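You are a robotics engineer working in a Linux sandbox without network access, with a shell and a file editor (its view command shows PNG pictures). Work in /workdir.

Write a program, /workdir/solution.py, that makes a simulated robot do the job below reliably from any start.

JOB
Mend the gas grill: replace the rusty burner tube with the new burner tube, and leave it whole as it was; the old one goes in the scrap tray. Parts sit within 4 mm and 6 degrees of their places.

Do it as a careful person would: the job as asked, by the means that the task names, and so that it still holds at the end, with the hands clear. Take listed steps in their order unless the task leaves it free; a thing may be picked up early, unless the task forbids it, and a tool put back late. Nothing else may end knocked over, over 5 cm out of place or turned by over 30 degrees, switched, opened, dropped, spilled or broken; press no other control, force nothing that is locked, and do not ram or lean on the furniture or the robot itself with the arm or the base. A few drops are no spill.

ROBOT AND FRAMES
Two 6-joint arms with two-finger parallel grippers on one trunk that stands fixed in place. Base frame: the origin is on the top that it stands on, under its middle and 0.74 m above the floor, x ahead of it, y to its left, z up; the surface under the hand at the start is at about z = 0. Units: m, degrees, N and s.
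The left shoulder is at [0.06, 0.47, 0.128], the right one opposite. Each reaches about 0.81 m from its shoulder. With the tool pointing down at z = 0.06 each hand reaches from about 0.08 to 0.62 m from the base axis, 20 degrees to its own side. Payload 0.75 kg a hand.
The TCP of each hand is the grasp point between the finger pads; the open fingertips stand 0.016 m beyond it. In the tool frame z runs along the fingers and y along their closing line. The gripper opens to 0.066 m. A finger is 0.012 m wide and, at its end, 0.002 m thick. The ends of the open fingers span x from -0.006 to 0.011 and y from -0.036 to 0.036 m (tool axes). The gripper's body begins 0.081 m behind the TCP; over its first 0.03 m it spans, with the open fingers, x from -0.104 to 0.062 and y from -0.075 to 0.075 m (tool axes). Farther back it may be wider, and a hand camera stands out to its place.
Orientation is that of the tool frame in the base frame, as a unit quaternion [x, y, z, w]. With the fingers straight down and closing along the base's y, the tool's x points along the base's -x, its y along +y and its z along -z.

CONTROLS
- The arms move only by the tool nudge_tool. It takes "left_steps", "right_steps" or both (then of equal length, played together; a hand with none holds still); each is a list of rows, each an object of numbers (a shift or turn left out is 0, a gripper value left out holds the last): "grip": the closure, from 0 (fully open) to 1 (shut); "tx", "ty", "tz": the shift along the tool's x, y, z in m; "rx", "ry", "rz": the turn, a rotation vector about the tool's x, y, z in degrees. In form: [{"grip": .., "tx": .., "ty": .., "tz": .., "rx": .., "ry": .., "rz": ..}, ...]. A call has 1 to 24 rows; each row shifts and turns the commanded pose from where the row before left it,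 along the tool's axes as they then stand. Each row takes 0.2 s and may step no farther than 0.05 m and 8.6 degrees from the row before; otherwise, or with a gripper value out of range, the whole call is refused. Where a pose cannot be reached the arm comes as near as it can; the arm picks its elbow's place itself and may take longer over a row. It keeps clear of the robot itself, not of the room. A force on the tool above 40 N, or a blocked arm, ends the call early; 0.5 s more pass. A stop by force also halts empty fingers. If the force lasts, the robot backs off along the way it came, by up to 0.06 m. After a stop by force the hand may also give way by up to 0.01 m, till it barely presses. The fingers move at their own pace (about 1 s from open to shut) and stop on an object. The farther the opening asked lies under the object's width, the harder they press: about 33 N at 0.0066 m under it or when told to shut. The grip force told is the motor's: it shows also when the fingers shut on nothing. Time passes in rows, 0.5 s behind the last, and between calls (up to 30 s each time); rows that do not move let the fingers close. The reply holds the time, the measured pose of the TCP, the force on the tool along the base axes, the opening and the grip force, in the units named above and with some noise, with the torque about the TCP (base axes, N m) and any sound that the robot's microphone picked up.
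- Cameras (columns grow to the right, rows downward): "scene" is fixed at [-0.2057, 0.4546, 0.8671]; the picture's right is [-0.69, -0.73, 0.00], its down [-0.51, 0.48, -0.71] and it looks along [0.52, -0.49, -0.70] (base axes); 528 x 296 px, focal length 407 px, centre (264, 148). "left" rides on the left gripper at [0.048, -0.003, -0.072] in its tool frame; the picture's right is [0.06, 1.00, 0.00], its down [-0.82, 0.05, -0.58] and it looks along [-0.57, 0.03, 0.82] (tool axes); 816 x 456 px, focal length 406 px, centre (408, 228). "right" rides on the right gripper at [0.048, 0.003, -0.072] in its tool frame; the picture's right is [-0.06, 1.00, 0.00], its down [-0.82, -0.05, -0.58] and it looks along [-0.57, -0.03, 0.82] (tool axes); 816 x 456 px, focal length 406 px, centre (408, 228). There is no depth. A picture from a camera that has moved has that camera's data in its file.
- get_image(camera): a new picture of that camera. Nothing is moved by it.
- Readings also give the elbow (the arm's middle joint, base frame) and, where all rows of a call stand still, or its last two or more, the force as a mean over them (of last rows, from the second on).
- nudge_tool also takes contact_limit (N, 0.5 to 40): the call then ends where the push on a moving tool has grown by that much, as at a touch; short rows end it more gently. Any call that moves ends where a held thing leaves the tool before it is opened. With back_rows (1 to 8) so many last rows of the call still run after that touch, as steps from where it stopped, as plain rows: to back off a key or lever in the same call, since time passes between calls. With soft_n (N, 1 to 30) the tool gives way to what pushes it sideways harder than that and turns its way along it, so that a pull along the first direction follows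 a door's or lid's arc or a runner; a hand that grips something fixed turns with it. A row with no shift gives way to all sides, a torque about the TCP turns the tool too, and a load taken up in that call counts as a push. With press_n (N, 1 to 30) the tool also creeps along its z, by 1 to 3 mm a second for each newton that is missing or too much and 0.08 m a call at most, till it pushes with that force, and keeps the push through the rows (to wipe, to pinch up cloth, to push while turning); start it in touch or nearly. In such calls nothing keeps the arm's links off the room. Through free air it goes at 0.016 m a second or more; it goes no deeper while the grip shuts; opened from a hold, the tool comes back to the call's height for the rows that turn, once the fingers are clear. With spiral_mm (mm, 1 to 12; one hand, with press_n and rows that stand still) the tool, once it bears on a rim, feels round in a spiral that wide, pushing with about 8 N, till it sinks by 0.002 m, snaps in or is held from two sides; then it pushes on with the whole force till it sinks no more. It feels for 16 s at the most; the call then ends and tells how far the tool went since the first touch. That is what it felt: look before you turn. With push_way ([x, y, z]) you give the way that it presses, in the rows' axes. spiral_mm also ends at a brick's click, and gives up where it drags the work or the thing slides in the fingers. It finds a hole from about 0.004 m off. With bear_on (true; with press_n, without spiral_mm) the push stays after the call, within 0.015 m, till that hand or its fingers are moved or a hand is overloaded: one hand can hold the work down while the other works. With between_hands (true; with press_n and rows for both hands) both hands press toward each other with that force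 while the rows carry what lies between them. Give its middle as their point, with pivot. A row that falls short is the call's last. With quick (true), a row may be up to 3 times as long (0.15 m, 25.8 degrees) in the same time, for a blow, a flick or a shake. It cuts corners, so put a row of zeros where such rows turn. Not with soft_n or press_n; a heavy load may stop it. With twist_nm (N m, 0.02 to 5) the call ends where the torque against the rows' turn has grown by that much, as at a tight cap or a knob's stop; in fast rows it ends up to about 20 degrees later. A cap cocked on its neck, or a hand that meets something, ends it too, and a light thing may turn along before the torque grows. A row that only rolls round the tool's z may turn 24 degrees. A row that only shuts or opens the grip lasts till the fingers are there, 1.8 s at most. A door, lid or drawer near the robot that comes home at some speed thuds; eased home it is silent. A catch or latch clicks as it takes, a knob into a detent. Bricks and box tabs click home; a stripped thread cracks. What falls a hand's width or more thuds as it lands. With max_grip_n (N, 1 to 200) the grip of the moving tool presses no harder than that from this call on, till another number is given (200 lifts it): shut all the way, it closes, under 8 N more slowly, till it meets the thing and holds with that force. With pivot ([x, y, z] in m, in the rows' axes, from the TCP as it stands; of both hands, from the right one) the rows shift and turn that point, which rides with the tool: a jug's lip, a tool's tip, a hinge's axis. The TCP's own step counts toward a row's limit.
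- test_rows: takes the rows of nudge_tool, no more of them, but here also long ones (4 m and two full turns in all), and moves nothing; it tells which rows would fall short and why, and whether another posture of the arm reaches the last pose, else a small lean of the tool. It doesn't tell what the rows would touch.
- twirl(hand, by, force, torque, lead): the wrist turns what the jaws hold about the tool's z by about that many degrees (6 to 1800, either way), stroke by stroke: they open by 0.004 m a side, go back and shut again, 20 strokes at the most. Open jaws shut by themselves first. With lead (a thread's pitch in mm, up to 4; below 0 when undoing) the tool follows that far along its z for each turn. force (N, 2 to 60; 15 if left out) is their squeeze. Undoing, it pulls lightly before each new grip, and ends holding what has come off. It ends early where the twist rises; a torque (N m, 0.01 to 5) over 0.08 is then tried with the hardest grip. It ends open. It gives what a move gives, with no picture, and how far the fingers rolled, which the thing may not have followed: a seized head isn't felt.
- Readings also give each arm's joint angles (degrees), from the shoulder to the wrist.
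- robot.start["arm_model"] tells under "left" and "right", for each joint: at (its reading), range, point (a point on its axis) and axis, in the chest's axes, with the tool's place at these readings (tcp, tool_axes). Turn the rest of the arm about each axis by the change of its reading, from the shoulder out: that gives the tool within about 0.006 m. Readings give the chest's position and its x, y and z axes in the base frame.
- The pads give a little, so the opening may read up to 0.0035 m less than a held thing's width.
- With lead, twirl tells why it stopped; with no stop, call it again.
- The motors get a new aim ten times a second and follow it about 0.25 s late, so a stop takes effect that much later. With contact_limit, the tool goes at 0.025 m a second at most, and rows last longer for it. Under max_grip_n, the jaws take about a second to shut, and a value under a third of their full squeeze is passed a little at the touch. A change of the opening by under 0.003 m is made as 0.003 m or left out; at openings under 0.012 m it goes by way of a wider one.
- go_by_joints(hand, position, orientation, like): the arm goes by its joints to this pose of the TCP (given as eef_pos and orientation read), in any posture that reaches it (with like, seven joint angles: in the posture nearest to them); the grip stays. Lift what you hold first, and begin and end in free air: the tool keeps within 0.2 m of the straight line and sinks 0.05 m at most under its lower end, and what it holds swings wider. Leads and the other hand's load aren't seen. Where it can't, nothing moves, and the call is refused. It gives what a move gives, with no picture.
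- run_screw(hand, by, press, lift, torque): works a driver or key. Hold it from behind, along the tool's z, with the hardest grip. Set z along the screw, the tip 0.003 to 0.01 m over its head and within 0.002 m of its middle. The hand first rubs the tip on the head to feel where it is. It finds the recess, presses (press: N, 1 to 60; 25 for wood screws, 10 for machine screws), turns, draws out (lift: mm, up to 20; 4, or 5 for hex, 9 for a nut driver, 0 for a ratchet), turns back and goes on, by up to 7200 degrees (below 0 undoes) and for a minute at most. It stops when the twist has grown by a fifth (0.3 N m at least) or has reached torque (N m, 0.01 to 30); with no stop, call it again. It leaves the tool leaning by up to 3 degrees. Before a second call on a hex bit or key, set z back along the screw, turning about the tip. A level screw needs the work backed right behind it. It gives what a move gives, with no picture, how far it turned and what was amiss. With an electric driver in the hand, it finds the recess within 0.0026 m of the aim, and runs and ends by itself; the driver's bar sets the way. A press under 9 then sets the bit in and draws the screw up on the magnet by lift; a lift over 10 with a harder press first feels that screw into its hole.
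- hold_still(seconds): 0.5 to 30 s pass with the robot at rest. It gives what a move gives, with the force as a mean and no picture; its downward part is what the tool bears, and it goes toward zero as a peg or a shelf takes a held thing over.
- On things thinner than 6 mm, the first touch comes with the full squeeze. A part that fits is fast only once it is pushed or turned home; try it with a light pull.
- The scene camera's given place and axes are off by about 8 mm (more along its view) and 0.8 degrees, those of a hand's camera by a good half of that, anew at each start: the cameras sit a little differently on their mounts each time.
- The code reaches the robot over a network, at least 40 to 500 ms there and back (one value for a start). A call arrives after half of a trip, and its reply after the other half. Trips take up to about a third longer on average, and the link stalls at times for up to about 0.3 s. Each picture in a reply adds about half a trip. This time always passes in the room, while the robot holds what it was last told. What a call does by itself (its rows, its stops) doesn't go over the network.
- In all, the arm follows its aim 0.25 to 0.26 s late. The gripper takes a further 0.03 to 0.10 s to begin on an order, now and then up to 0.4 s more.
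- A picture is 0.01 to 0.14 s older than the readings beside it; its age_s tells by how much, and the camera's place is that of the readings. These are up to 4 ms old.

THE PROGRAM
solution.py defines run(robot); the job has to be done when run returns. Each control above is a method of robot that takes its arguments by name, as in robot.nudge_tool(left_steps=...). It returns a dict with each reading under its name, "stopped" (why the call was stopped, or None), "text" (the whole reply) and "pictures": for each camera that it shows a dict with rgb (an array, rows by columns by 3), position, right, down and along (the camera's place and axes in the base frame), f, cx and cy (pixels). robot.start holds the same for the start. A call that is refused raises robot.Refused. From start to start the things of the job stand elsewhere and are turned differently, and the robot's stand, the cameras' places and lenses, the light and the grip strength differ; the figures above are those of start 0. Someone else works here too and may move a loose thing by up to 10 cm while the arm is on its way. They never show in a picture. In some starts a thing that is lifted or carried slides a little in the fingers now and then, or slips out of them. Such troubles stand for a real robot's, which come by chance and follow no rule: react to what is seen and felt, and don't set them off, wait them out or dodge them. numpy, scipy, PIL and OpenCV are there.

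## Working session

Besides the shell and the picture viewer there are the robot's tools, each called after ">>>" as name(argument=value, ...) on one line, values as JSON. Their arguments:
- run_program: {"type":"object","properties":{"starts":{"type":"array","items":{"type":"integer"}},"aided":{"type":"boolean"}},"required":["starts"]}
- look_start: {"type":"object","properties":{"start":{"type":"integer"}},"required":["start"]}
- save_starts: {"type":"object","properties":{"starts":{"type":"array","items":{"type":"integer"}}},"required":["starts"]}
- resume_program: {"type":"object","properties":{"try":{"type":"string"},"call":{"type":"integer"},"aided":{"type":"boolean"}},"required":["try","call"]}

Start 0 reads:
t: 0.0
left_eef_pos: [0.3289, 0.128, 0.2796]
left_orientation: [0.002, 1.0, 0.007, -0.005]
left_ft_force: [0.5, -1.0, 0.0]
left_wrist_torque: [-0.03, 0.0, 0.01]
left_opening: 0.0661
left_grip_force: 0.0
left_joint angles: [51.8, 18.3, 0.0, 55.2, 0.0, 107.4, 51.6]
left_elbow: [0.1529, 0.351, 0.3941]
right_eef_pos: [0.3969, -0.4711, 0.2747]
right_orientation: [0.0, 1.0, 0.0, -0.006]
right_ft_force: [0.0, -0.3, -0.7]
right_wrist_torque: [0.01, 0.03, -0.03]
right_opening: 0.0661
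right_grip_force: 0.0
right_joint angles: [-0.1, -3.3, 0.0, 84.9, 0.0, 99.0, -0.2]
right_elbow: [0.1021, -0.47, 0.4309]
chest position: [0.0002, -0.0001, 0.1278]
chest axes: [[1.0, 0.0, 0.0], [0.0, 1.0, 0.0], [0.0, 0.0, 1.0]]
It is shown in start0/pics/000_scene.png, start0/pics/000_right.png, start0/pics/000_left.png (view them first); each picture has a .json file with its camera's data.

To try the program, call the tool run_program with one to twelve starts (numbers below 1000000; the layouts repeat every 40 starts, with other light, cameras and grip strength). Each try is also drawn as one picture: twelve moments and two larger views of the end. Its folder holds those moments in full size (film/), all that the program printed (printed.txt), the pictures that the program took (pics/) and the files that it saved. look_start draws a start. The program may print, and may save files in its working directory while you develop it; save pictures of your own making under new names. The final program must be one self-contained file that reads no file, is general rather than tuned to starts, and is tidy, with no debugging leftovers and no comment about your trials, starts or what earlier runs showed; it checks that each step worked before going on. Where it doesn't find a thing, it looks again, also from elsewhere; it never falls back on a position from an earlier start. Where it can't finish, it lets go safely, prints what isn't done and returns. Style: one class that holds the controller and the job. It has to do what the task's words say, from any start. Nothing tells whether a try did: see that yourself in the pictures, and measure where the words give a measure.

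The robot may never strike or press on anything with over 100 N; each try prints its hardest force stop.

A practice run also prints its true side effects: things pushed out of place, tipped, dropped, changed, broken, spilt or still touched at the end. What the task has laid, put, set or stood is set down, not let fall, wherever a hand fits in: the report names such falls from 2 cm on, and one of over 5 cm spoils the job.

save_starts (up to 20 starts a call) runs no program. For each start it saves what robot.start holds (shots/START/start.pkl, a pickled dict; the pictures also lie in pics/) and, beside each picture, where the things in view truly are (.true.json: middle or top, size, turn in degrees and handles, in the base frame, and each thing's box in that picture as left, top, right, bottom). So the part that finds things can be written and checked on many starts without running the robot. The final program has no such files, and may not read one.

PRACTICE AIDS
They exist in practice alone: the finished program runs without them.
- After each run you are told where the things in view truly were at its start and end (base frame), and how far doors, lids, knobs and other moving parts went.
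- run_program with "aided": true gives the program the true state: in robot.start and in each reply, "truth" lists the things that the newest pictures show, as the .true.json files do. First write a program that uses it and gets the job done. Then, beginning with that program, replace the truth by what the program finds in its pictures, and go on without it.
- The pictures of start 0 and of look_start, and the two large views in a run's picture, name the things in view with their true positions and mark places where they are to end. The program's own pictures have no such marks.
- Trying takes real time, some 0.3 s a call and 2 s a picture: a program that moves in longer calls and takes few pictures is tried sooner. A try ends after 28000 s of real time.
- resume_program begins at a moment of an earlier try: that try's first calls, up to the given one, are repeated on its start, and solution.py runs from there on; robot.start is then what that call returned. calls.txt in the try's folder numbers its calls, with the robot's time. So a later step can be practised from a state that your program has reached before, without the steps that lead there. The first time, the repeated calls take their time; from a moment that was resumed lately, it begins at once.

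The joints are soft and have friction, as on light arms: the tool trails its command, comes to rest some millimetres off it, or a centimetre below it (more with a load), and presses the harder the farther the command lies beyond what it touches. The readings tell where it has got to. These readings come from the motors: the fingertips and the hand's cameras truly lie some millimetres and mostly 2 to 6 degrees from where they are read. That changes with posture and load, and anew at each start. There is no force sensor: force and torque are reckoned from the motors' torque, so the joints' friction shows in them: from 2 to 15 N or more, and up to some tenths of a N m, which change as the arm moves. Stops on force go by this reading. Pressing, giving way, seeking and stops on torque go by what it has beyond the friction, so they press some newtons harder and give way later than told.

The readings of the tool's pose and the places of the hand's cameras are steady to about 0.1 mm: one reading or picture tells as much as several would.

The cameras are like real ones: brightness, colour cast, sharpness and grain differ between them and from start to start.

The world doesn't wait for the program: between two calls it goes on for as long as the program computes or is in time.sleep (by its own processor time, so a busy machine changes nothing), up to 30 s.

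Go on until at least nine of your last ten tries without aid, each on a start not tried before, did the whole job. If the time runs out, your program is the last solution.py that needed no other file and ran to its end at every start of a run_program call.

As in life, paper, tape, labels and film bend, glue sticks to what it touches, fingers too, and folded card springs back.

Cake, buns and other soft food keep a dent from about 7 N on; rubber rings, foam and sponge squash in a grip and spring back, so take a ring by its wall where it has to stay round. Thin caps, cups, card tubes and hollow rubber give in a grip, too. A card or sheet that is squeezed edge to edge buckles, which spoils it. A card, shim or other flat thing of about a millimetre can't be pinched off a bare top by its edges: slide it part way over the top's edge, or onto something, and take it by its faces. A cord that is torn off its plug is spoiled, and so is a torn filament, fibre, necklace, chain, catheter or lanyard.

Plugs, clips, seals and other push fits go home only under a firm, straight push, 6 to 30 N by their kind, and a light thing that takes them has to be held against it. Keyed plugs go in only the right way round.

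```bash
cd /workdir && ls -laR . | head -50 && cat start0/pics/*.json
```

```text
.:
total 16
drwxr-xr-x  4 agent agent 4096 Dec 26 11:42 .
drwxr-xr-x 22 root  root  4096 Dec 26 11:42 ..
drwxr-xr-x  2 agent agent 4096 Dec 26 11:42 pics
drwxr-xr-x  3 agent agent 4096 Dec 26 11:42 start0

./pics:
total 8
drwxr-xr-x 2 agent agent 4096 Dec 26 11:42 .
drwxr-xr-x 4 agent agent 4096 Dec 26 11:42 ..

./start0:
total 12
drwxr-xr-x 3 agent agent 4096 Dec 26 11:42 .
drwxr-xr-x 4 agent agent 4096 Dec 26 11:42 ..
drwxr-xr-x 2 agent agent 4096 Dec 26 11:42 pics

./start0/pics:
total 1196
drwxr-xr-x 2 agent agent   4096 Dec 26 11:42 .
drwxr-xr-x 3 agent agent   4096 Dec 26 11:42 ..
-rw-r--r-- 1 agent agent    198 Jan  1  1970 000_left.json
-rw-r--r-- 1 agent agent 487988 Jan  1  1970 000_left.png
-rw-r--r-- 1 agent agent    198 Jan  1  1970 000_right.json
-rw-r--r-- 1 agent agent 448898 Jan  1  1970 000_right.png
-rw-r--r-- 1 agent agent    200 Jan  1  1970 000_scene.json
-rw-r--r-- 1 agent agent 260633 Jan  1  1970 000_scene.png
{"position": [0.2833, 0.1252, 0.3511], "right": [-0.0552, 0.9984, 0.0144], "down": [0.8226, 0.0373, 0.5674], "along": [0.5659, 0.0431, -0.8234], "f": 406.4, "cx": 408.0, "cy": 228.0, "age_s": 0.022}{"position": [0.3502, -0.4685, 0.3467], "right": [0.0594, 0.9983, -0.0005], "down": [0.8236, -0.0487, 0.5651], "along": [0.5641, -0.034, -0.825], "f": 406.4, "cx": 408.0, "cy": 228.0, "age_s": 0.02}{"position": [-0.2057, 0.4546, 0.8671], "right": [-0.6869, -0.7268, 0.0], "down": [-0.5116, 0.4835, -0.7103], "along": [0.5162, -0.4878, -0.7039], "f": 406.6, "cx": 264.0, "cy": 148.0, "age_s": 0.046}
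```

View /workdir/start0/pics/000_scene.png

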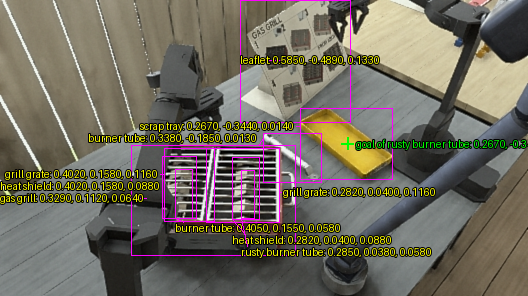

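View /workdir/start0/pics/000_right.png

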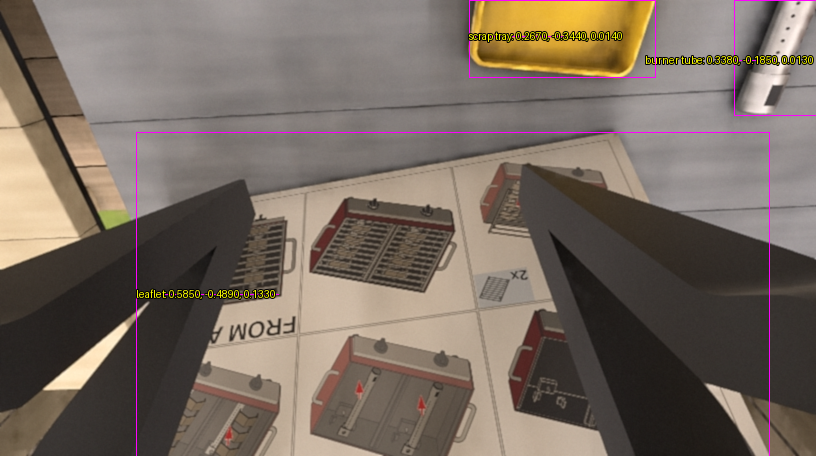

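View /workdir/start0/pics/000_left.png

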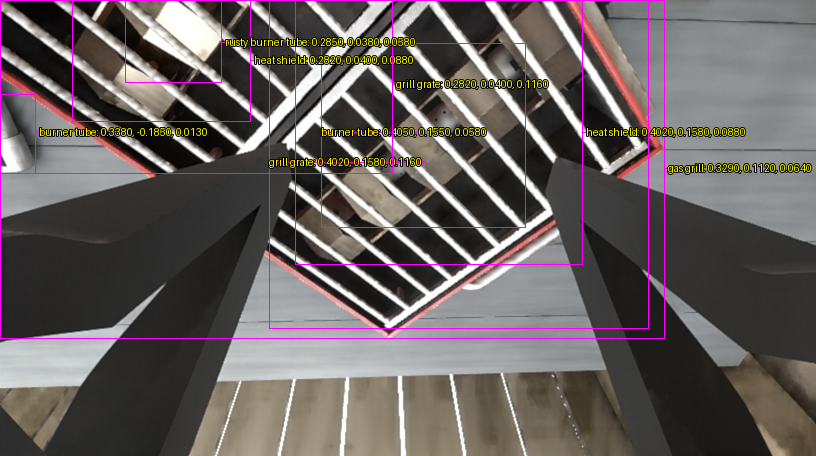

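>>> save_starts(starts=[0,1,2,3,4,5,6,7,8,9,10,11,12,13,14,15,16,17,18,19])

```text
shots/0: start.pkl, pics/000_scene.true.json, pics/000_right.true.json, pics/000_left.true.json
shots/1: start.pkl, pics/000_scene.true.json, pics/000_right.true.json, pics/000_left.true.json
shots/2: start.pkl, pics/000_scene.true.json, pics/000_right.true.json, pics/000_left.true.json
shots/3: start.pkl, pics/000_scene.true.json, pics/000_right.true.json, pics/000_left.true.json
shots/4: start.pkl, pics/000_scene.true.json, pics/000_right.true.json, pics/000_left.true.json
shots/5: start.pkl, pics/000_scene.true.json, pics/000_right.true.json, pics/000_left.true.json
shots/6: start.pkl, pics/000_scene.true.json, pics/000_right.true.json, pics/000_left.true.json
shots/7: start.pkl, pics/000_scene.true.json, pics/000_right.true.json, pics/000_left.true.json
shots/8: start.pkl, pics/000_scene.true.json, pics/000_right.true.json, pics/000_left.true.json
shots/9: start.pkl, pics/000_scene.true.json, pics/000_right.true.json, pics/000_left.true.json
shots/10: start.pkl, pics/000_scene.true.json, pics/000_right.true.json, pics/000_left.true.json
shots/11: start.pkl, pics/000_scene.true.json, pics/000_right.true.json, pics/000_left.true.json
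shots/12: start.pkl, pics/000_scene.true.json, pics/000_right.true.json, pics/000_left.true.json
shots/13: start.pkl, pics/000_scene.true.json, pics/000_right.true.json, pics/000_left.true.json
shots/14: start.pkl, pics/000_scene.true.json, pics/000_right.true.json, pics/000_left.true.json
shots/15: start.pkl, pics/000_scene.true.json, pics/000_right.true.json, pics/000_left.true.json
shots/16: start.pkl, pics/000_scene.true.json, pics/000_right.true.json, pics/000_left.true.json
shots/17: start.pkl, pics/000_scene.true.json, pics/000_right.true.json, pics/000_left.true.json
shots/18: start.pkl, pics/000_scene.true.json, pics/000_right.true.json, pics/000_left.true.json
shots/19: start.pkl, pics/000_scene.true.json, pics/000_right.true.json, pics/000_left.true.json
```

>>> look_start(start=1)

```text
t: 0.0
left_eef_pos: [0.3041, 0.2868, 0.3382]
left_orientation: [0.002, 1.0, 0.003, -0.006]
left_ft_force: [0.1, 0.1, 0.1]
left_wrist_torque: [0.01, 0.01, 0.03]
left_opening: 0.066
left_grip_force: 0.1
left_joint angles: [36.8, -6.2, 0.0, 75.6, 0.1, 111.4, 36.7]
left_elbow: [0.082, 0.454, 0.433]
right_eef_pos: [0.2833, -0.0568, 0.2794]
right_orientation: [-0.001, 1.0, -0.007, -0.004]
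right_ft_force: [0.9, 0.0, 0.1]
right_wrist_torque: [0.02, 0.01, 0.02]
right_opening: 0.066
right_grip_force: 0.0
right_joint angles: [61.6, 28.8, 0.0, 38.3, 0.0, 113.8, 61.4]
right_elbow: [0.153, -0.297, 0.3619]
chest position: [0.0, 0.0, 0.128]
chest axes: [[1.0, -0.0004, 0.0], [0.0004, 1.0, 0.0], [0.0, 0.0, 1.0]]
pictures: runs/002_start1/pics/000_scene.png, runs/002_start1/pics/000_right.png, runs/002_start1/pics/000_left.png
```

```bash
cd /workdir && cat shots/0/pics/000_scene.true.json; echo; python3 -c "
import pickle
d=pickle.load(open('shots/0/start.pkl','rb'))
for k,v in d.items():
    if k=='pictures':
        for c,p in v.items(): print(c,{a:(b if a!='rgb' else b.shape) for a,b in p.items()})
    else: print(k,':',v)
"; nproc; free -g; python3 -V; pip list 2>/dev/null
```

```text
{"time_s": 0.0, "things": [{"name": "gas grill", "centre": [0.329, 0.112, 0.064], "size": [0.412, 0.276, 0.128], "yaw": -136.0, "tilt": 0, "foot_top_z": [0.0, 0.128], "box": [131, 145, 295, 255]}, {"name": "burner tube", "centre": [0.405, 0.155, 0.058], "size": [0.028, 0.218, 0.026], "yaw": -136.0, "tilt": 0, "foot_top_z": [0.045, 0.071], "box": [175, 169, 192, 218]}, {"name": "heat shield", "centre": [0.402, 0.158, 0.088], "size": [0.056, 0.226, 0.026], "yaw": -136.0, "tilt": 0, "foot_top_z": [0.075, 0.101], "box": [162, 156, 196, 218]}, {"name": "grill grate", "centre": [0.402, 0.158, 0.116], "size": [0.16, 0.228, 0.018], "yaw": -136.0, "tilt": 0, "foot_top_z": [0.107, 0.125], "box": [164, 148, 214, 221]}, {"name": "burner tube", "centre": [0.338, -0.185, 0.013], "size": [0.028, 0.218, 0.026], "yaw": 87.0, "tilt": 0, "foot_top_z": [0.0, 0.026], "box": [263, 133, 321, 182]}, {"name": "heat shield", "centre": [0.282, 0.04, 0.088], "size": [0.056, 0.226, 0.026], "yaw": -136.0, "tilt":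 0, "foot_top_z": [0.075, 0.101], "box": [232, 157, 259, 219]}, {"name": "grill grate", "centre": [0.282, 0.04, 0.116], "size": [0.16, 0.228, 0.018], "yaw": -136.0, "tilt": 0, "foot_top_z": [0.107, 0.125], "box": [206, 148, 279, 222]}, {"name": "rusty burner tube", "centre": [0.285, 0.038, 0.058], "size": [0.028, 0.218, 0.026], "yaw": -136.0, "tilt": 0, "foot_top_z": [0.045, 0.071], "box": [241, 170, 254, 218]}, {"name": "scrap tray", "top": [0.267, -0.344, 0.004], "size": [0.114, 0.274], "yaw": -98.0}, {"name": "leaflet", "centre": [0.585, -0.489, 0.133], "size": [0.42, 0.193, 0.265], "yaw": -82.0, "tilt": 0, "foot_top_z": [0.0, 0.265], "box": [240, 0, 350, 122]}, {"name": "scrap tray", "centre": [0.267, -0.344, 0.014], "size": [0.12, 0.28, 0.028], "yaw": -98.0, "tilt": 0, "foot_top_z": [0.0, 0.028], "box": [300, 108, 392, 179]}]}
stopped : None
text : t: 0.0
left_eef_pos: [0.3289, 0.128, 0.2796]
left_orientation: [0.002, 1.0, 0.007, -0.005]
left_ft_force: [0.5, -1.0, 0.0]
left_wrist_torque: [-0.03, 0.0, 0.01]
left_opening: 0.0661
left_grip_force: 0.0
left_joint angles: [51.8, 18.3, 0.0, 55.2, 0.0, 107.4, 51.6]
left_elbow: [0.1529, 0.351, 0.3941]
right_eef_pos: [0.3969, -0.4711, 0.2747]
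right_orientation: [0.0, 1.0, 0.0, -0.006]
right_ft_force: [0.0, -0.3, -0.7]
right_wrist_torque: [0.01, 0.03, -0.03]
right_opening: 0.0661
right_grip_force: 0.0
right_joint angles: [-0.1, -3.3, 0.0, 84.9, 0.0, 99.0, -0.2]
right_elbow: [0.1021, -0.47, 0.4309]
chest position: [0.0002, -0.0001, 0.1278]
chest axes: [[1.0, 0.0, 0.0], [0.0, 1.0, 0.0], [0.0, 0.0, 1.0]]
t : 0.0
left_eef_pos : [0.3289, 0.128, 0.2796]
left_orientation : [0.002, 1.0, 0.007, -0.005]
left_ft_force : [0.5, -1.0, 0.0]
left_wrist_torque : [-0.03, 0.0, 0.01]
left_opening : 0.0661
left_grip_force : 0.0
left_joint angles : [51.8, 18.3, 0.0, 55.2, 0.0, 107.4, 51.6]
left_elbow : [0.1529, 0.351, 0.3941]
right_eef_pos : [0.3969, -0.4711, 0.2747]
right_orientation : [0.0, 1.0, 0.0, -0.006]
right_ft_force : [0.0, -0.3, -0.7]
right_wrist_torque : [0.01, 0.03, -0.03]
right_opening : 0.0661
right_grip_force : 0.0
right_joint angles : [-0.1, -3.3, 0.0, 84.9, 0.0, 99.0, -0.2]
right_elbow : [0.1021, -0.47, 0.4309]
chest position : [0.0002, -0.0001, 0.1278]
chest axes : [[1.0, 0.0, 0.0], [0.0, 1.0, 0.0], [0.0, 0.0, 1.0]]
scene {'position': array([-0.2057,  0.4546,  0.8671]), 'right': array([-0.6869, -0.7268,  0.    ]), 'down': array([-0.5116,  0.4835, -0.7103]), 'along': array([ 0.5162, -0.4878, -0.7039]), 'f': 406.6, 'cx': 264.0, 'cy': 148.0, 'age_s': 0.046, 'rgb': (296, 528, 3)}
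right {'position': array([ 0.3502, -0.4685,  0.3467]), 'right': array([ 5.940e-02,  9.983e-01, -5.000e-04]), 'down': array([ 0.8236, -0.0487,  0.5651]), 'along': array([ 0.5641, -0.034 , -0.825 ]), 'f': 406.4, 'cx': 408.0, 'cy': 228.0, 'age_s': 0.02, 'rgb': (456, 816, 3)}
left {'position': array([0.2833, 0.1252, 0.3511]), 'right': array([-0.0552,  0.9984,  0.0144]), 'down': array([0.8226, 0.0373, 0.5674]), 'along': array([ 0.5659,  0.0431, -0.8234]), 'f': 406.4, 'cx': 408.0, 'cy': 228.0, 'age_s': 0.022, 'rgb': (456, 816, 3)}
arm_model : {'left': {'at': [51.84, 18.3, 0.0, 55.22, 0.01, 107.44, 51.57], 'range': [[-175.0, 175.0], [-104.0, 70.0], [0.0, 0.0], [2.0, 178.0], [-175.0, 175.0], [-105.0, 126.0], [-175.0, 175.0]], 'point': [[0.06, 0.47, -0.048], [0.06, 0.47, 0.0], [0.06, 0.47, 0.0], [0.1532, 0.3515, 0.2662], [0.2717, 0.2007, 0.3229], [0.3309, 0.1253, 0.3512], [0.3298, 0.1266, 0.2465]], 'axis': [[0.0, 0.0, -1.0], [0.7863, 0.6179, 0.0], [0.0, 0.0, 0.0], [0.7863, 0.6179, 0.0], [-0.5925, 0.754, -0.2836], [0.7863, 0.6178, -0.0002], [0.0106, -0.0131, 0.9999]], 'slides': [False, False, False, False, False, False, False], 'tcp': [0.3289, 0.1279, 0.1515], 'tool_axes': [[-0.9999, 0.0039, 0.0099], [0.004, 0.9999, 0.0131], [-0.0098, 0.0131, -0.9999]]}, 'right': {'at': [-0.14, -3.25, 0.0, 84.95, -0.01, 99.02, -0.24], 'range': [[-175.0, 175.0], [-104.0, 70.0], [0.0, 0.0], [2.0, 178.0], [-175.0, 175.0], [-105.0, 126.0], [-175.0, 175.0]], 'point': [[0.06, -0.47, -0.048], [0.06, -0.47, 0.0], [0.06, -0.47, 0.0], [0.1024, -0.4701, 0.3029], [0.3003, -0.4706, 0.3318], [0.3993, -0.4708, 0.3462], [0.398, -0.4708, 0.2415]], 'axis': [[0.0, 0.0, 1.0], [0.0025, 1.0, 0.0], [0.0, 0.0, 0.0], [0.0025, 1.0, 0.0], [0.9895, -0.0024, 0.1444], [0.0025, 1.0, -0.0001], [-0.0126, -0.0001, -0.9999]], 'slides':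 [False, False, False, False, False, False, False], 'tcp': [0.3969, -0.4709, 0.1465], 'tool_axes': [[-0.9999, -0.0008, 0.0118], [-0.0008, 1.0, -0.0001], [-0.0118, -0.0001, -0.9999]]}}
2
               total        used        free      shared  buff/cache   available
Mem:               3           0           3           0           0           3
Swap:              0           0           0
Python 3.13.15
```

View /workdir/runs/002_start1/pics/000_scene.png

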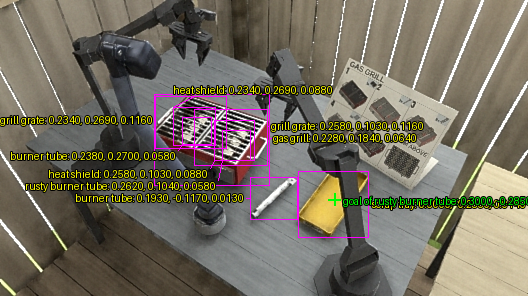

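>>> save_starts(starts=[20,21,22,23,24,25,26,27,28,29,30,31,32,33,34,35,36,37,38,39])

```text
shots/20: start.pkl, pics/000_scene.true.json, pics/000_right.true.json, pics/000_left.true.json
shots/21: start.pkl, pics/000_scene.true.json, pics/000_right.true.json, pics/000_left.true.json
shots/22: start.pkl, pics/000_scene.true.json, pics/000_right.true.json, pics/000_left.true.json
shots/23: start.pkl, pics/000_scene.true.json, pics/000_right.true.json, pics/000_left.true.json
shots/24: start.pkl, pics/000_scene.true.json, pics/000_right.true.json, pics/000_left.true.json
shots/25: start.pkl, pics/000_scene.true.json, pics/000_right.true.json, pics/000_left.true.json
shots/26: start.pkl, pics/000_scene.true.json, pics/000_right.true.json, pics/000_left.true.json
shots/27: start.pkl, pics/000_scene.true.json, pics/000_right.true.json, pics/000_left.true.json
shots/28: start.pkl, pics/000_scene.true.json, pics/000_right.true.json, pics/000_left.true.json
shots/29: start.pkl, pics/000_scene.true.json, pics/000_right.true.json, pics/000_left.true.json
shots/30: start.pkl, pics/000_scene.true.json, pics/000_right.true.json, pics/000_left.true.json
shots/31: start.pkl, pics/000_scene.true.json, pics/000_right.true.json, pics/000_left.true.json
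shots/32: start.pkl, pics/000_scene.true.json, pics/000_right.true.json, pics/000_left.true.json
shots/33: start.pkl, pics/000_scene.true.json, pics/000_right.true.json, pics/000_left.true.json
shots/34: start.pkl, pics/000_scene.true.json, pics/000_right.true.json, pics/000_left.true.json
shots/35: start.pkl, pics/000_scene.true.json, pics/000_right.true.json, pics/000_left.true.json
shots/36: start.pkl, pics/000_scene.true.json, pics/000_right.true.json, pics/000_left.true.json
shots/37: start.pkl, pics/000_scene.true.json, pics/000_right.true.json, pics/000_left.true.json
shots/38: start.pkl, pics/000_scene.true.json, pics/000_right.true.json, pics/000_left.true.json
shots/39: start.pkl, pics/000_scene.true.json, pics/000_right.true.json, pics/000_left.true.json
```

```bash
cd /workdir && mkdir -p dev && cat > dev/tab.py <<'EOF'
import json,pickle,glob,numpy as np
from PIL import Image
for s in range(40):
    d=pickle.load(open(f'shots/{s}/start.pkl','rb'))
    th={}
    for c in ['scene','left','right']:
        for t in json.load(open(f'shots/{s}/pics/000_{c}.true.json'))['things']:
            if 'centre' in t: th[(t['name'],tuple(t['centre']))]=t
    print(s,'cam',d['pictures']['scene']['position'],d['pictures']['scene']['along'],d['pictures']['scene']['f'],d['pictures']['scene']['rgb'].shape,'L',d['left_eef_pos'],'R',d['right_eef_pos'], d['chest position'])
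    for k,t in sorted(th.items()):
        print('    ',t['name'],t['centre'],t['size'],t['yaw'])
EOF
python3 dev/tab.py > dev/tab.txt; head -150 dev/tab.txt
python3 - <<'EOF'
from PIL import Image, ImageDraw
for k in range(0,40,12):
    M=Image.new('RGB',(528*3,296*4))
    for i in range(12):
        s=k+i
        if s>=40: break
        im=Image.open(f'/workdir/shots/{s}/pics/000_scene.png').convert('RGB')
        ImageDraw.Draw(im).text((3,3),str(s),fill=(255,0,0))
        M.paste(im,((i%3)*528,(i//3)*296))
    M.save(f'/workdir/dev/m{k}.png')
EOF
```

```text
0 cam [-0.2057  0.4546  0.8671] [ 0.5162 -0.4878 -0.7039] 406.6 (296, 528, 3) L [0.3289, 0.128, 0.2796] R [0.3969, -0.4711, 0.2747] [0.0002, -0.0001, 0.1278]
     burner tube [0.338, -0.185, 0.013] [0.028, 0.218, 0.026] 87.0
     burner tube [0.405, 0.155, 0.058] [0.028, 0.218, 0.026] -136.0
     gas grill [0.329, 0.112, 0.064] [0.412, 0.276, 0.128] -136.0
     grill grate [0.282, 0.04, 0.116] [0.16, 0.228, 0.018] -136.0
     grill grate [0.402, 0.158, 0.116] [0.16, 0.228, 0.018] -136.0
     heat shield [0.282, 0.04, 0.088] [0.056, 0.226, 0.026] -136.0
     heat shield [0.402, 0.158, 0.088] [0.056, 0.226, 0.026] -136.0
     leaflet [0.585, -0.489, 0.133] [0.42, 0.193, 0.265] -82.0
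     rusty burner tube [0.285, 0.038, 0.058] [0.028, 0.218, 0.026] -136.0
     scrap tray [0.267, -0.344, 0.014] [0.12, 0.28, 0.028] -98.0
1 cam [-0.5108 -0.5564  1.1066] [ 0.5713  0.3929 -0.7206] 406.6 (296, 528, 3) L [0.3041, 0.2868, 0.3382] R [0.2833, -0.0568, 0.2794] [0.0, 0.0, 0.128]
     burner tube [0.193, -0.117, 0.013] [0.028, 0.218, 0.026] -96.0
     burner tube [0.238, 0.27, 0.058] [0.028, 0.218, 0.026] -82.0
     gas grill [0.228, 0.184, 0.064] [0.412, 0.276, 0.128] -82.0
     grill grate [0.234, 0.269, 0.116] [0.16, 0.228, 0.018] -82.0
     grill grate [0.258, 0.103, 0.116] [0.16, 0.228, 0.018] -82.0
     heat shield [0.234, 0.269, 0.088] [0.056, 0.226, 0.026] -82.0
     heat shield [0.258, 0.103, 0.088] [0.056, 0.226, 0.026] -82.0
     rusty burner tube [0.262, 0.104, 0.058] [0.028, 0.218, 0.026] -82.0
     scrap tray [0.3, -0.285, 0.014] [0.12, 0.28, 0.028] -90.0
2 cam [-0.0162  0.4945  0.9114] [ 0.3943 -0.4965 -0.7733] 377.3 (296, 528, 3) L [0.3268, 0.2609, 0.281] R [0.2734, -0.0926, 0.2799] [0.0002, 0.0001, 0.1282]
     burner tube [0.305, -0.112, 0.013] [0.028, 0.218, 0.026] -76.0
     burner tube [0.371, 0.267, 0.058] [0.028, 0.218, 0.026] -85.0
     gas grill [0.356, 0.182, 0.064] [0.412, 0.276, 0.128] -85.0
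     grill grate [0.367, 0.267, 0.116] [0.16, 0.228, 0.018] -85.0
     grill grate [0.38, 0.1, 0.116] [0.16, 0.228, 0.018] -85.0
     heat shield [0.367, 0.267, 0.088] [0.056, 0.226, 0.026] -85.0
     heat shield [0.38, 0.1, 0.088] [0.056, 0.226, 0.026] -85.0
     rusty burner tube [0.384, 0.1, 0.058] [0.028, 0.218, 0.026] -85.0
     scrap tray [0.35, -0.285, 0.014] [0.12, 0.28, 0.028] -90.0
3 cam [-0.0702 -0.6871  0.9611] [ 0.3716  0.4946 -0.7856] 386.2 (296, 528, 3) L [0.2773, 0.0774, 0.2795] R [0.3195, -0.1498, 0.2804] [-0.0002, 0.0002, 0.128]
     burner tube [0.248, 0.151, 0.058] [0.028, 0.218, 0.026] -89.0
     burner tube [0.505, -0.117, 0.013] [0.028, 0.218, 0.026] 39.0
     gas grill [0.227, 0.067, 0.064] [0.412, 0.276, 0.128] -89.0
     grill grate [0.244, 0.151, 0.116] [0.16, 0.228, 0.018] -89.0
     grill grate [0.247, -0.017, 0.116] [0.16, 0.228, 0.018] -89.0
     heat shield [0.244, 0.151, 0.088] [0.056, 0.226, 0.026] -89.0
     heat shield [0.247, -0.017, 0.088] [0.056, 0.226, 0.026] -89.0
     rusty burner tube [0.251, -0.017, 0.058] [0.028, 0.218, 0.026] -89.0
     scrap tray [0.351, -0.357, 0.014] [0.12, 0.28, 0.028] 99.0
4 cam [-0.1435 -0.2808  1.4081] [ 0.3954  0.082  -0.9149] 406.6 (296, 528, 3) L [0.278, 0.0752, 0.2797] R [0.2554, -0.1332, 0.307] [-0.0, -0.0001, 0.1278]
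     burner tube [0.37, 0.141, 0.058] [0.028, 0.218, 0.026] -67.0
     burner tube [0.409, -0.239, 0.013] [0.028, 0.218, 0.026] 80.0
     gas grill [0.382, 0.055, 0.064] [0.412, 0.276, 0.128] -67.0
     grill grate [0.366, 0.139, 0.116] [0.16, 0.228, 0.018] -67.0
     grill grate [0.432, -0.015, 0.116] [0.16, 0.228, 0.018] -67.0
     heat shield [0.366, 0.139, 0.088] [0.056, 0.226, 0.026] -67.0
     heat shield [0.432, -0.015, 0.088] [0.056, 0.226, 0.026] -67.0
     rusty burner tube [0.436, -0.014, 0.058] [0.028, 0.218, 0.026] -67.0
     scrap tray [0.35, -0.435, 0.014] [0.12, 0.28, 0.028] -90.0
5 cam [-0.0305 -0.2154  1.1548] [ 0.3794  0.0904 -0.9208] 406.6 (296, 528, 3) L [0.3105, 0.1692, 0.2804] R [0.2714, -0.098, 0.2795] [-0.0002, -0.0, 0.128]
     burner tube [0.314, 0.24, 0.058] [0.028, 0.218, 0.026] -47.0
     burner tube [0.365, -0.171, 0.013] [0.028, 0.218, 0.026] -82.0
     gas grill [0.355, 0.163, 0.064] [0.412, 0.276, 0.128] -47.0
     grill grate [0.311, 0.237, 0.116] [0.16, 0.228, 0.018] -47.0
     grill grate [0.425, 0.114, 0.116] [0.16, 0.228, 0.018] -47.0
     heat shield [0.311, 0.237, 0.088] [0.056, 0.226, 0.026] -47.0
     heat shield [0.425, 0.114, 0.088] [0.056, 0.226, 0.026] -47.0
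     rusty burner tube [0.428, 0.116, 0.058] [0.028, 0.218, 0.026] -47.0
     scrap tray [0.35, -0.335, 0.014] [0.12, 0.28, 0.028] -90.0
6 cam [-0.0422 -0.8843  1.2756] [ 0.2809  0.4989 -0.8199] 406.6 (296, 528, 3) L [0.2849, 0.0446, 0.2793] R [0.3779, -0.3837, 0.2813] [0.0, -0.0001, 0.1279]
     burner tube [0.329, 0.088, 0.058] [0.028, 0.218, 0.026] -115.0
     burner tube [0.41, -0.292, 0.013] [0.028, 0.218, 0.026] 88.0
     gas grill [0.274, 0.021, 0.064] [0.412, 0.276, 0.128] -115.0
     grill grate [0.255, -0.063, 0.116] [0.16, 0.228, 0.018] -115.0
     grill grate [0.325, 0.09, 0.116] [0.16, 0.228, 0.018] -115.0
     heat shield [0.255, -0.063, 0.088] [0.056, 0.226, 0.026] -115.0
     heat shield [0.325, 0.09, 0.088] [0.056, 0.226, 0.026] -115.0
     leaflet [0.684, -0.431, 0.133] [0.42, 0.193, 0.265] -90.0
     rusty burner tube [0.259, -0.064, 0.058] [0.028, 0.218, 0.026] -115.0
     scrap tray [0.35, -0.385, 0.014] [0.12, 0.28, 0.028] -90.0
7 cam [-0.13   -1.2449  1.2446] [ 0.2867  0.7113 -0.6417] 406.6 (296, 528, 3) L [0.2884, 0.2054, 0.2813] R [0.2863, -0.0422, 0.279] [0.0002, -0.0001, 0.1282]
     burner tube [0.302, -0.115, 0.013] [0.028, 0.218, 0.026] 113.0
     burner tube [0.341, 0.311, 0.058] [0.028, 0.218, 0.026] -43.0
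     gas grill [0.388, 0.238, 0.064] [0.412, 0.276, 0.128] -43.0
     grill grate [0.338, 0.308, 0.116] [0.16, 0.228, 0.018] -43.0
     grill grate [0.462, 0.195, 0.116] [0.16, 0.228, 0.018] -43.0
     heat shield [0.338, 0.308, 0.088] [0.056, 0.226, 0.026] -43.0
     heat shield [0.462, 0.195, 0.088] [0.056, 0.226, 0.026] -43.0
     leaflet [0.638, -0.255, 0.133] [0.42, 0.193, 0.265] -88.0
     rusty burner tube [0.465, 0.198, 0.058] [0.028, 0.218, 0.026] -43.0
     scrap tray [0.35, -0.285, 0.014] [0.12, 0.28, 0.028] -90.0
8 cam [ 0.1349 -0.6007  1.0991] [ 0.3009  0.4593 -0.8358] 292.2 (296, 528, 3) L [0.3424, 0.7, 0.2708] R [0.3971, -0.4693, 0.2749] [-0.0, 0.0, 0.1279]
     burner tube [0.336, -0.248, 0.013] [0.028, 0.218, 0.026] 88.0
     burner tube [0.493, 0.153, 0.058] [0.028, 0.218, 0.026] -126.0
     gas grill [0.426, 0.098, 0.064] [0.412, 0.276, 0.128] -126.0
     grill grate [0.391, 0.019, 0.116] [0.16, 0.228, 0.018] -126.0
     grill grate [0.49, 0.155, 0.116] [0.16, 0.228, 0.018] -126.0
     heat shield [0.391, 0.019, 0.088] [0.056, 0.226, 0.026] -126.0
     heat shield [0.49, 0.155, 0.088] [0.056, 0.226, 0.026] -126.0
     leaflet [0.7, -0.401, 0.133] [0.42, 0.193, 0.265] -90.0
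     rusty burner tube [0.394, 0.017, 0.058] [0.028, 0.218, 0.026] -126.0
     scrap tray [0.293, -0.35, 0.014] [0.12, 0.28, 0.028] -93.0
9 cam [-0.176   0.4799  0.8059] [ 0.4197 -0.6111 -0.6711] 406.6 (296, 528, 3) L [0.2693, 0.1036, 0.2801] R [0.2942, -0.1956, 0.2807] [-0.0001, 0.0001, 0.1279]
     burner tube [0.278, 0.16, 0.058] [0.028, 0.218, 0.026] -86.0
     burner tube [0.298, -0.182, 0.013] [0.028, 0.218, 0.026] -94.0
     gas grill [0.262, 0.074, 0.064] [0.412, 0.276, 0.128] -86.0
     grill grate [0.274, 0.159, 0.116] [0.16, 0.228, 0.018] -86.0
     grill grate [0.286, -0.008, 0.116] [0.16, 0.228, 0.018] -86.0
     heat shield [0.274, 0.159, 0.088] [0.056, 0.226, 0.026] -86.0
     heat shield [0.286, -0.008, 0.088] [0.056, 0.226, 0.026] -86.0
     leaflet [0.618, -0.274, 0.133] [0.42, 0.193, 0.265] -86.0
     rusty burner tube [0.29, -0.008, 0.058] [0.028, 0.218, 0.026] -86.0
     scrap tray [0.35, -0.285, 0.014] [0.12, 0.28, 0.028] -90.0
10 cam [-0.3709 -0.5558  0.6905] [ 0.7034  0.4625 -0.5398] 359.1 (296, 528, 3) L [0.2891, 0.2037, 0.281] R [0.2871, -0.0345, 0.2777] [0.0002, 0.0, 0.1278]
     burner tube [0.275, -0.138, 0.013] [0.028, 0.218, 0.026] 69.0
     burner tube [0.457, 0.244, 0.058] [0.028, 0.218, 0.026] -130.0
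     gas grill [0.386, 0.194, 0.064] [0.412, 0.276, 0.128] -130.0
     grill grate [0.347, 0.117, 0.116] [0.16, 0.228, 0.018] -130.0
     grill grate [0.454, 0.247, 0.116] [0.16, 0.228, 0.018] -130.0
     heat shield [0.347, 0.117, 0.088] [0.056, 0.226, 0.026] -130.0
     heat shield [0.454, 0.247, 0.088] [0.056, 0.226, 0.026] -130.0
     leaflet [0.563, -0.327, 0.133] [0.42, 0.193, 0.265] -96.0
     rusty burner tube [0.35, 0.115, 0.058] [0.028, 0.218, 0.026] -130.0
     scrap tray [0.25, -0.285, 0.014] [0.12, 0.28, 0.028] -90.0
11 cam [-0.3858  0.4282  0.7135] [ 0.6859 -0.4706 -0.5551] 406.6 (296, 528, 3) L [0.2774, 0.079, 0.2798] R [0.2577, -0.1292, 0.311] [0.0002, 0.0, 0.128]
     burner tube [0.219, -0.202, 0.013] [0.028, 0.218, 0.026] 92.0
     burner tube [0.311, 0.205, 0.058] [0.028, 0.218, 0.026] -95.0
     gas grill [0.282, 0.123, 0.064] [0.412, 0.276, 0.128] -95.0
     grill grate [0.294, 0.038, 0.116] [0.16, 0.228, 0.018] -95.0
     grill grate [0.307, 0.206, 0.116] [0.16, 0.228, 0.018] -95.0
     heat shield [0.294, 0.038, 0.088] [0.056, 0.226, 0.026] -95.0
     heat shield [0.307, 0.206, 0.088] [0.056, 0.226, 0.026] -95.0
     rusty burner tube [0.298, 0.038, 0.058] [0.028, 0.218, 0.026] -95.0
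     scrap tray [0.35, -0.385, 0.014] [0.12, 0.28, 0.028] -90.0
12 cam [-0.0086 -0.6444  0.9229] [ 0.3544  0.5234 -0.7749] 390.8 (296, 528, 3) L [0.3202, 0.1491, 0.2797] R [0.2699, -0.1021, 0.2801] [-0.0003, -0.0, 0.1279]
     burner tube [0.252, -0.147, 0.013] [0.028, 0.218, 0.026] -89.0
     burner tube [0.389, 0.225, 0.058] [0.028, 0.218, 0.026] -119.0
     gas grill [0.33, 0.162, 0.064] [0.412, 0.276, 0.128] -119.0
     grill grate [0.306, 0.08, 0.116] [0.16, 0.228, 0.018] -119.0
     grill grate [0.386, 0.227, 0.116] [0.16, 0.228, 0.018] -119.0
     heat shield [0.306, 0.08, 0.088] [0.056, 0.226, 0.026] -119.0
     heat shield [0.386, 0.227, 0.088] [0.056, 0.226, 0.026] -119.0
     rusty burner tube [0.309, 0.078, 0.058] [0.028, 0.218, 0.026] -119.0
     scrap tray [0.35, -0.285, 0.014] [0.12, 0.28, 0.028] -90.0
13 cam [ 0.3336 -0.9497  0.5929] [ 0.0381  0.864  -0.5021] 303.1 (296, 528, 3) L [0.2534, 0.6539, 0.273] R [0.3184, -0.1519, 0.2803] [0.0002, 0.0001, 0.1281]
     burner tube [0.282, -0.214, 0.013] [0.028, 0.218, 0.026] -64.0
     burner tube [0.515, 0.196, 0.058] [0.028, 0.218, 0.026] -126.0
     gas grill [0.447, 0.142, 0.064] [0.412, 0.276, 0.128] -126.0
     grill grate [0.412, 0.063, 0.116] [0.16, 0.228, 0.018] -126.0
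     grill grate [0.512, 0.199, 0.116] [0.16, 0.228, 0.018] -126.0
     heat shield [0.412, 0.063, 0.088] [0.056, 0.226, 0.026] -126.0
     heat shield [0.512, 0.199, 0.088] [0.056, 0.226, 0.026] -126.0
     leaflet [0.662, -0.362, 0.133] [0.42, 0.193, 0.265] -80.0
     rusty burner tube [0.415, 0.061, 0.058] [0.028, 0.218, 0.026] -126.0
     scrap tray [0.35, -0.385, 0.014] [0.12, 0.28, 0.028] -90.0
14 cam [-0.3098 -0.5596  0.7175] [ 0.6622  0.4938 -0.5636] 366.3 (296, 528, 3) L [0.3829, 0.3375, 0.2809] R [0.2854, -0.0456, 0.2794] [0.0001, 0.0001, 0.128]
     burner tube [0.172, -0.091, 0.013] [0.028, 0.218, 0.026] 95.0
     burner tube [0.368, 0.311, 0.058] [0.028, 0.218, 0.026] -70.0
```

View /workdir/dev/m0.png

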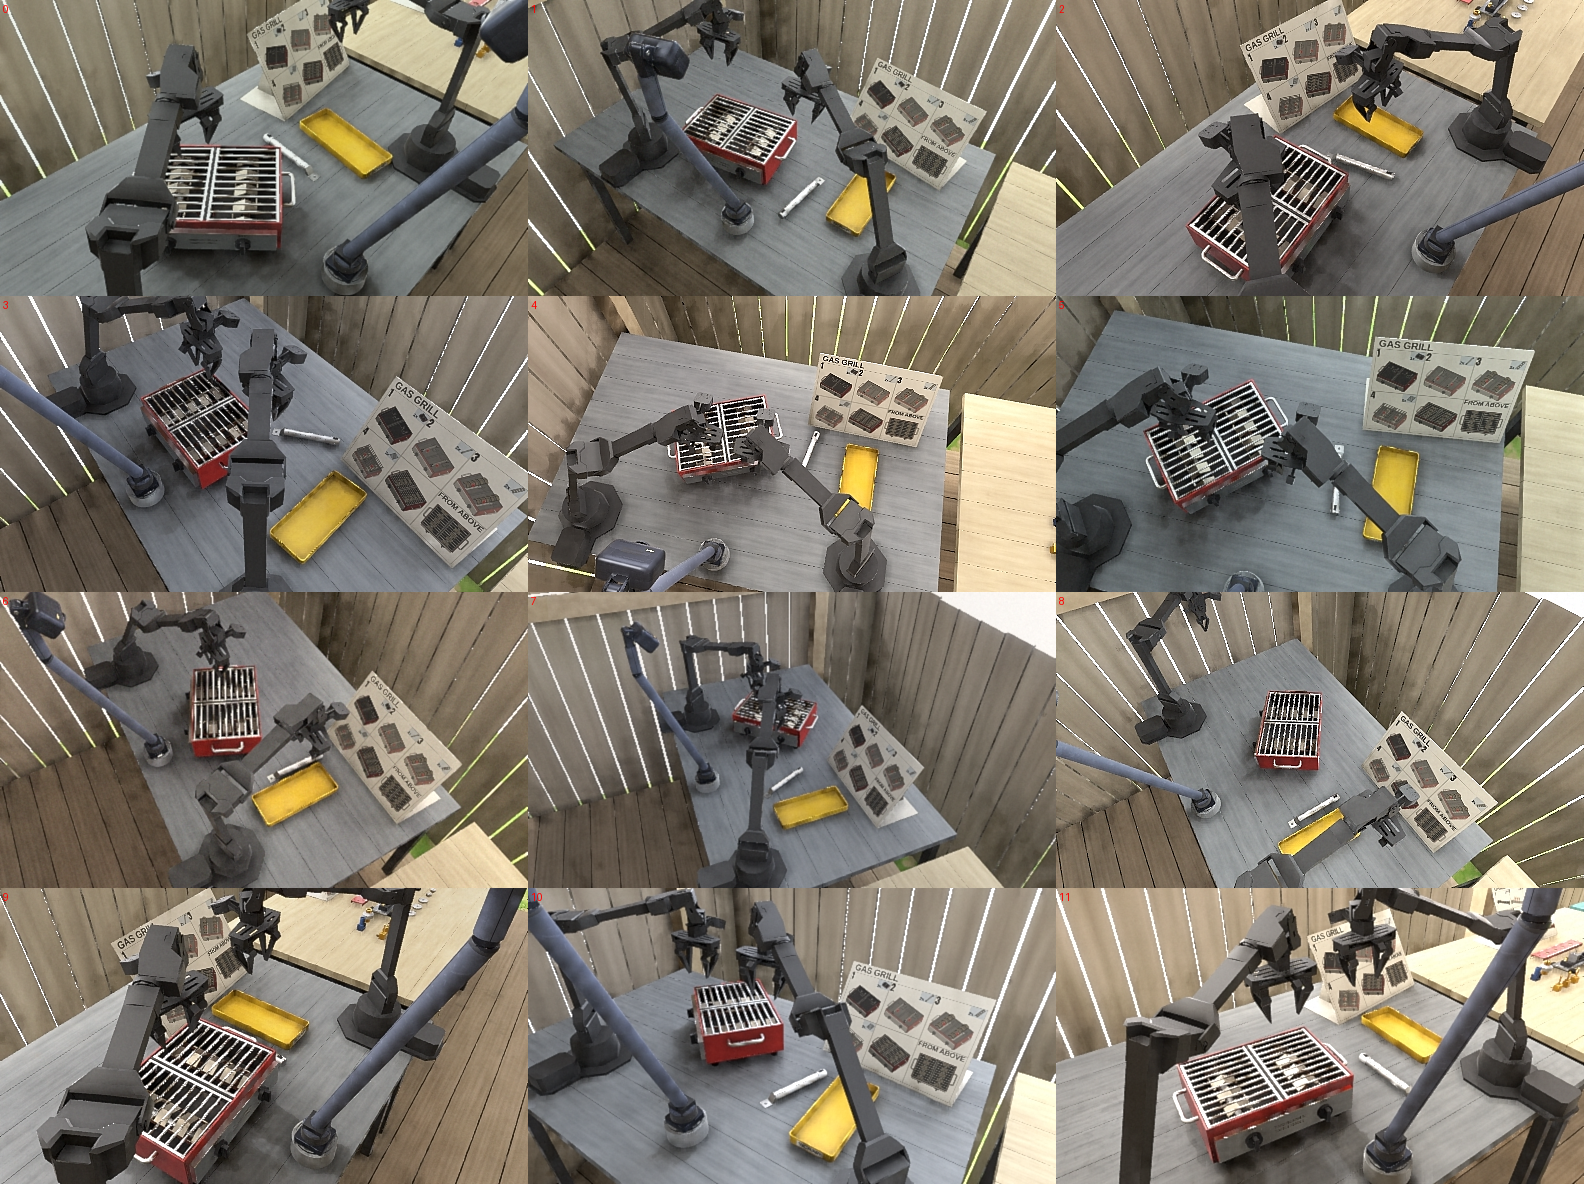

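```bash
cd /workdir && cat > dev/tab2.py <<'EOF'
import json,pickle,glob,numpy as np
def truth(s):
    th={}
    for c in ['scene','left','right']:
        for t in json.load(open(f'shots/{s}/pics/000_{c}.true.json'))['things']:
            if 'centre' in t: th[(t['name'],tuple(t['centre']))]=t
    return list(th.values())
if __name__=='__main__':
  names=set()
  for s in range(40):
    th=truth(s)
    names|={(t['name'],tuple(t['size'])) for t in th}
    g=[t for t in th if t['name']=='gas grill'][0]
    a=np.radians(g['yaw']); R=np.array([[np.cos(a),-np.sin(a)],[np.sin(a),np.cos(a)]])
    def f(n,c=lambda t:True):
        l=[t for t in th if t['name']==n and c(t)]
        return (l[0]['centre'][:2],l[0]['yaw']) if l else None
    r=f('rusty burner tube')
    loc=R.T@(np.array(r[0])-g['centre'][:2]) if r else None
    print(s,'G',g['centre'][:2],g['yaw'],'rusty',r[0] if r else None,np.round(loc,3),'new',f('burner tube',lambda t:t['centre'][2]<0.03),'tray',f('scrap tray'),'leaf',f('leaflet'))
  print(names)
EOF
python3 dev/tab2.py
```

```text
0 G [0.329, 0.112] -136.0 rusty [0.285, 0.038] [0.083 0.023] new ([0.338, -0.185], 87.0) tray ([0.267, -0.344], -98.0) leaf ([0.585, -0.489], -82.0)
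1 G [0.228, 0.184] -82.0 rusty [0.262, 0.104] [0.084 0.023] new ([0.193, -0.117], -96.0) tray ([0.3, -0.285], -90.0) leaf None
2 G [0.356, 0.182] -85.0 rusty [0.384, 0.1] [0.084 0.021] new ([0.305, -0.112], -76.0) tray ([0.35, -0.285], -90.0) leaf None
3 G [0.227, 0.067] -89.0 rusty [0.251, -0.017] [0.084 0.023] new ([0.505, -0.117], 39.0) tray ([0.351, -0.357], 99.0) leaf None
4 G [0.382, 0.055] -67.0 rusty [0.436, -0.014] [0.085 0.023] new ([0.409, -0.239], 80.0) tray ([0.35, -0.435], -90.0) leaf None
5 G [0.355, 0.163] -47.0 rusty [0.428, 0.116] [0.084 0.021] new ([0.365, -0.171], -82.0) tray ([0.35, -0.335], -90.0) leaf None
6 G [0.274, 0.021] -115.0 rusty [0.259, -0.064] [0.083 0.022] new ([0.41, -0.292], 88.0) tray ([0.35, -0.385], -90.0) leaf ([0.684, -0.431], -90.0)
7 G [0.388, 0.238] -43.0 rusty [0.465, 0.198] [0.084 0.023] new ([0.302, -0.115], 113.0) tray ([0.35, -0.285], -90.0) leaf ([0.638, -0.255], -88.0)
8 G [0.426, 0.098] -126.0 rusty [0.394, 0.017] [0.084 0.022] new ([0.336, -0.248], 88.0) tray ([0.293, -0.35], -93.0) leaf ([0.7, -0.401], -90.0)
9 G [0.262, 0.074] -86.0 rusty [0.29, -0.008] [0.084 0.022] new ([0.298, -0.182], -94.0) tray ([0.35, -0.285], -90.0) leaf ([0.618, -0.274], -86.0)
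10 G [0.386, 0.194] -130.0 rusty [0.35, 0.115] [0.084 0.023] new ([0.275, -0.138], 69.0) tray ([0.25, -0.285], -90.0) leaf ([0.563, -0.327], -96.0)
11 G [0.282, 0.123] -95.0 rusty [0.298, 0.038] [0.083 0.023] new ([0.219, -0.202], 92.0) tray ([0.35, -0.385], -90.0) leaf None
12 G [0.33, 0.162] -119.0 rusty [0.309, 0.078] [0.084 0.022] new ([0.252, -0.147], -89.0) tray ([0.35, -0.285], -90.0) leaf None
13 G [0.447, 0.142] -126.0 rusty [0.415, 0.061] [0.084 0.022] new ([0.282, -0.214], -64.0) tray ([0.35, -0.385], -90.0) leaf ([0.662, -0.362], -80.0)
14 G [0.376, 0.225] -70.0 rusty [0.425, 0.153] [0.084 0.021] new ([0.172, -0.091], 95.0) tray ([0.35, -0.285], -90.0) leaf None
15 G [0.388, 0.219] -55.0 rusty [0.454, 0.163] [0.084 0.022] new ([0.437, -0.138], -111.0) tray ([0.35, -0.285], -90.0) leaf None
16 G [0.33, 0.105] -131.0 rusty [0.292, 0.027] [0.084 0.022] new ([0.369, -0.214], 72.0) tray ([0.35, -0.385], -90.0) leaf None
17 G [0.356, 0.149] -55.0 rusty [0.422, 0.093] [0.084 0.022] new ([0.248, -0.164], 102.0) tray ([0.296, -0.325], 80.0) leaf ([0.577, -0.411], -91.0)
18 G [0.278, 0.173] -72.0 rusty [0.325, 0.1] [0.084 0.022] new ([0.162, -0.194], 171.0) tray ([0.35, -0.385], -90.0) leaf None
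19 G [0.359, 0.088] -52.0 rusty [0.428, 0.035] [0.084 0.022] new ([0.389, -0.273], -85.0) tray ([0.35, -0.385], -90.0) leaf None
20 G [0.272, 0.031] -106.0 rusty [0.27, -0.056] [0.084 0.022] new ([0.398, -0.283], 65.0) tray ([0.35, -0.485], -90.0) leaf None
21 G [0.331, 0.122] -37.0 rusty [0.411, 0.089] [0.084 0.022] new ([0.28, -0.19], -117.0) tray ([0.35, -0.385], -90.0) leaf ([0.654, -0.375], -103.0)
22 G [0.369, 0.016] -53.0 rusty [0.436, -0.039] [0.084 0.02 ] new ([0.318, -0.297], 75.0) tray ([0.35, -0.435], -90.0) leaf ([0.648, -0.483], -96.0)
23 G [0.293, 0.004] -78.0 rusty [0.333, -0.074] [0.085 0.023] new ([0.268, -0.272], 93.0) tray ([0.35, -0.385], -90.0) leaf ([0.659, -0.404], -90.0)
24 G [0.401, 0.196] -57.0 rusty [0.466, 0.138] [0.084 0.023] new ([0.368, -0.151], 110.0) tray ([0.35, -0.285], -90.0) leaf ([0.634, -0.288], -96.0)
25 G [0.373, 0.132] -90.0 rusty [0.395, 0.048] [0.084 0.022] new ([0.394, -0.148], 75.0) tray ([0.35, -0.285], -90.0) leaf ([0.652, -0.353], -93.0)
26 G [0.347, 0.231] -104.0 rusty [0.348, 0.144] [0.084 0.022] new ([0.376, -0.075], 101.0) tray ([0.35, -0.285], -90.0) leaf ([0.639, -0.346], -100.0)
27 G [0.347, 0.185] -115.0 rusty [0.331, 0.1] [0.084 0.021] new ([0.43, -0.118], -98.0) tray ([0.35, -0.285], -90.0) leaf None
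28 G [0.305, 0.126] -85.0 rusty [0.335, 0.044] [0.084 0.023] new ([0.443, -0.235], 116.0) tray ([0.35, -0.385], -90.0) leaf ([0.695, -0.29], -91.0)
29 G [0.354, -0.04] -110.0 rusty [0.346, -0.126] [0.084 0.022] new ([0.371, -0.363], -101.0) tray ([0.35, -0.485], -90.0) leaf ([0.64, -0.54], -88.0)
30 G [0.38, 0.138] -124.0 rusty [0.351, 0.056] [0.084 0.022] new ([0.181, -0.244], -104.0) tray ([0.35, -0.385], -90.0) leaf None
31 G [0.361, 0.198] -81.0 rusty [0.395, 0.118] [0.084 0.021] new ([0.3, -0.111], -101.0) tray ([0.25, -0.285], -90.0) leaf ([0.565, -0.278], -94.0)
32 G [0.348, 0.244] -115.0 rusty [0.333, 0.158] [0.084 0.023] new ([0.195, -0.123], -87.0) tray ([0.3, -0.235], -90.0) leaf ([0.573, -0.229], -91.0)
33 G [0.27, 0.074] -99.0 rusty [0.279, -0.012] [0.084 0.022] new ([0.396, -0.21], -88.0) tray ([0.316, -0.356], 79.0) leaf None
34 G [0.359, 0.226] -120.0 rusty [0.336, 0.143] [0.083 0.022] new ([0.195, -0.079], 99.0) tray ([0.27, -0.255], 73.0) leaf ([0.618, -0.317], -87.0)
35 G [0.299, 0.097] -132.0 rusty [0.26, 0.02] [0.083 0.023] new ([0.299, -0.298], -89.0) tray ([0.35, -0.485], -90.0) leaf ([0.674, -0.472], -99.0)
36 G [0.303, 0.017] -135.0 rusty [0.26, -0.058] [0.083 0.023] new ([0.338, -0.34], -88.0) tray ([0.35, -0.435], -90.0) leaf None
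37 G [0.3, 0.066] -117.0 rusty [0.281, -0.019] [0.084 0.022] new ([0.363, -0.226], -88.0) tray ([0.35, -0.335], -90.0) leaf ([0.689, -0.341], -88.0)
38 G [0.361, 0.085] -59.0 rusty [0.423, 0.024] [0.084 0.022] new ([0.35, -0.248], -74.0) tray ([0.35, -0.435], -90.0) leaf None
39 G [0.287, 0.061] -59.0 rusty [0.349, 0.001] [0.083 0.022] new ([0.302, -0.278], 86.0) tray ([0.331, -0.454], -93.0) leaf None
{('burner tube', (0.028, 0.218, 0.026)), ('leaflet', (0.42, 0.193, 0.265)), ('rusty burner tube', (0.028, 0.218, 0.026)), ('heat shield', (0.056, 0.226, 0.026)), ('gas grill', (0.412, 0.276, 0.128)), ('scrap tray', (0.12, 0.28, 0.028)), ('grill grate', (0.16, 0.228, 0.018))}
```

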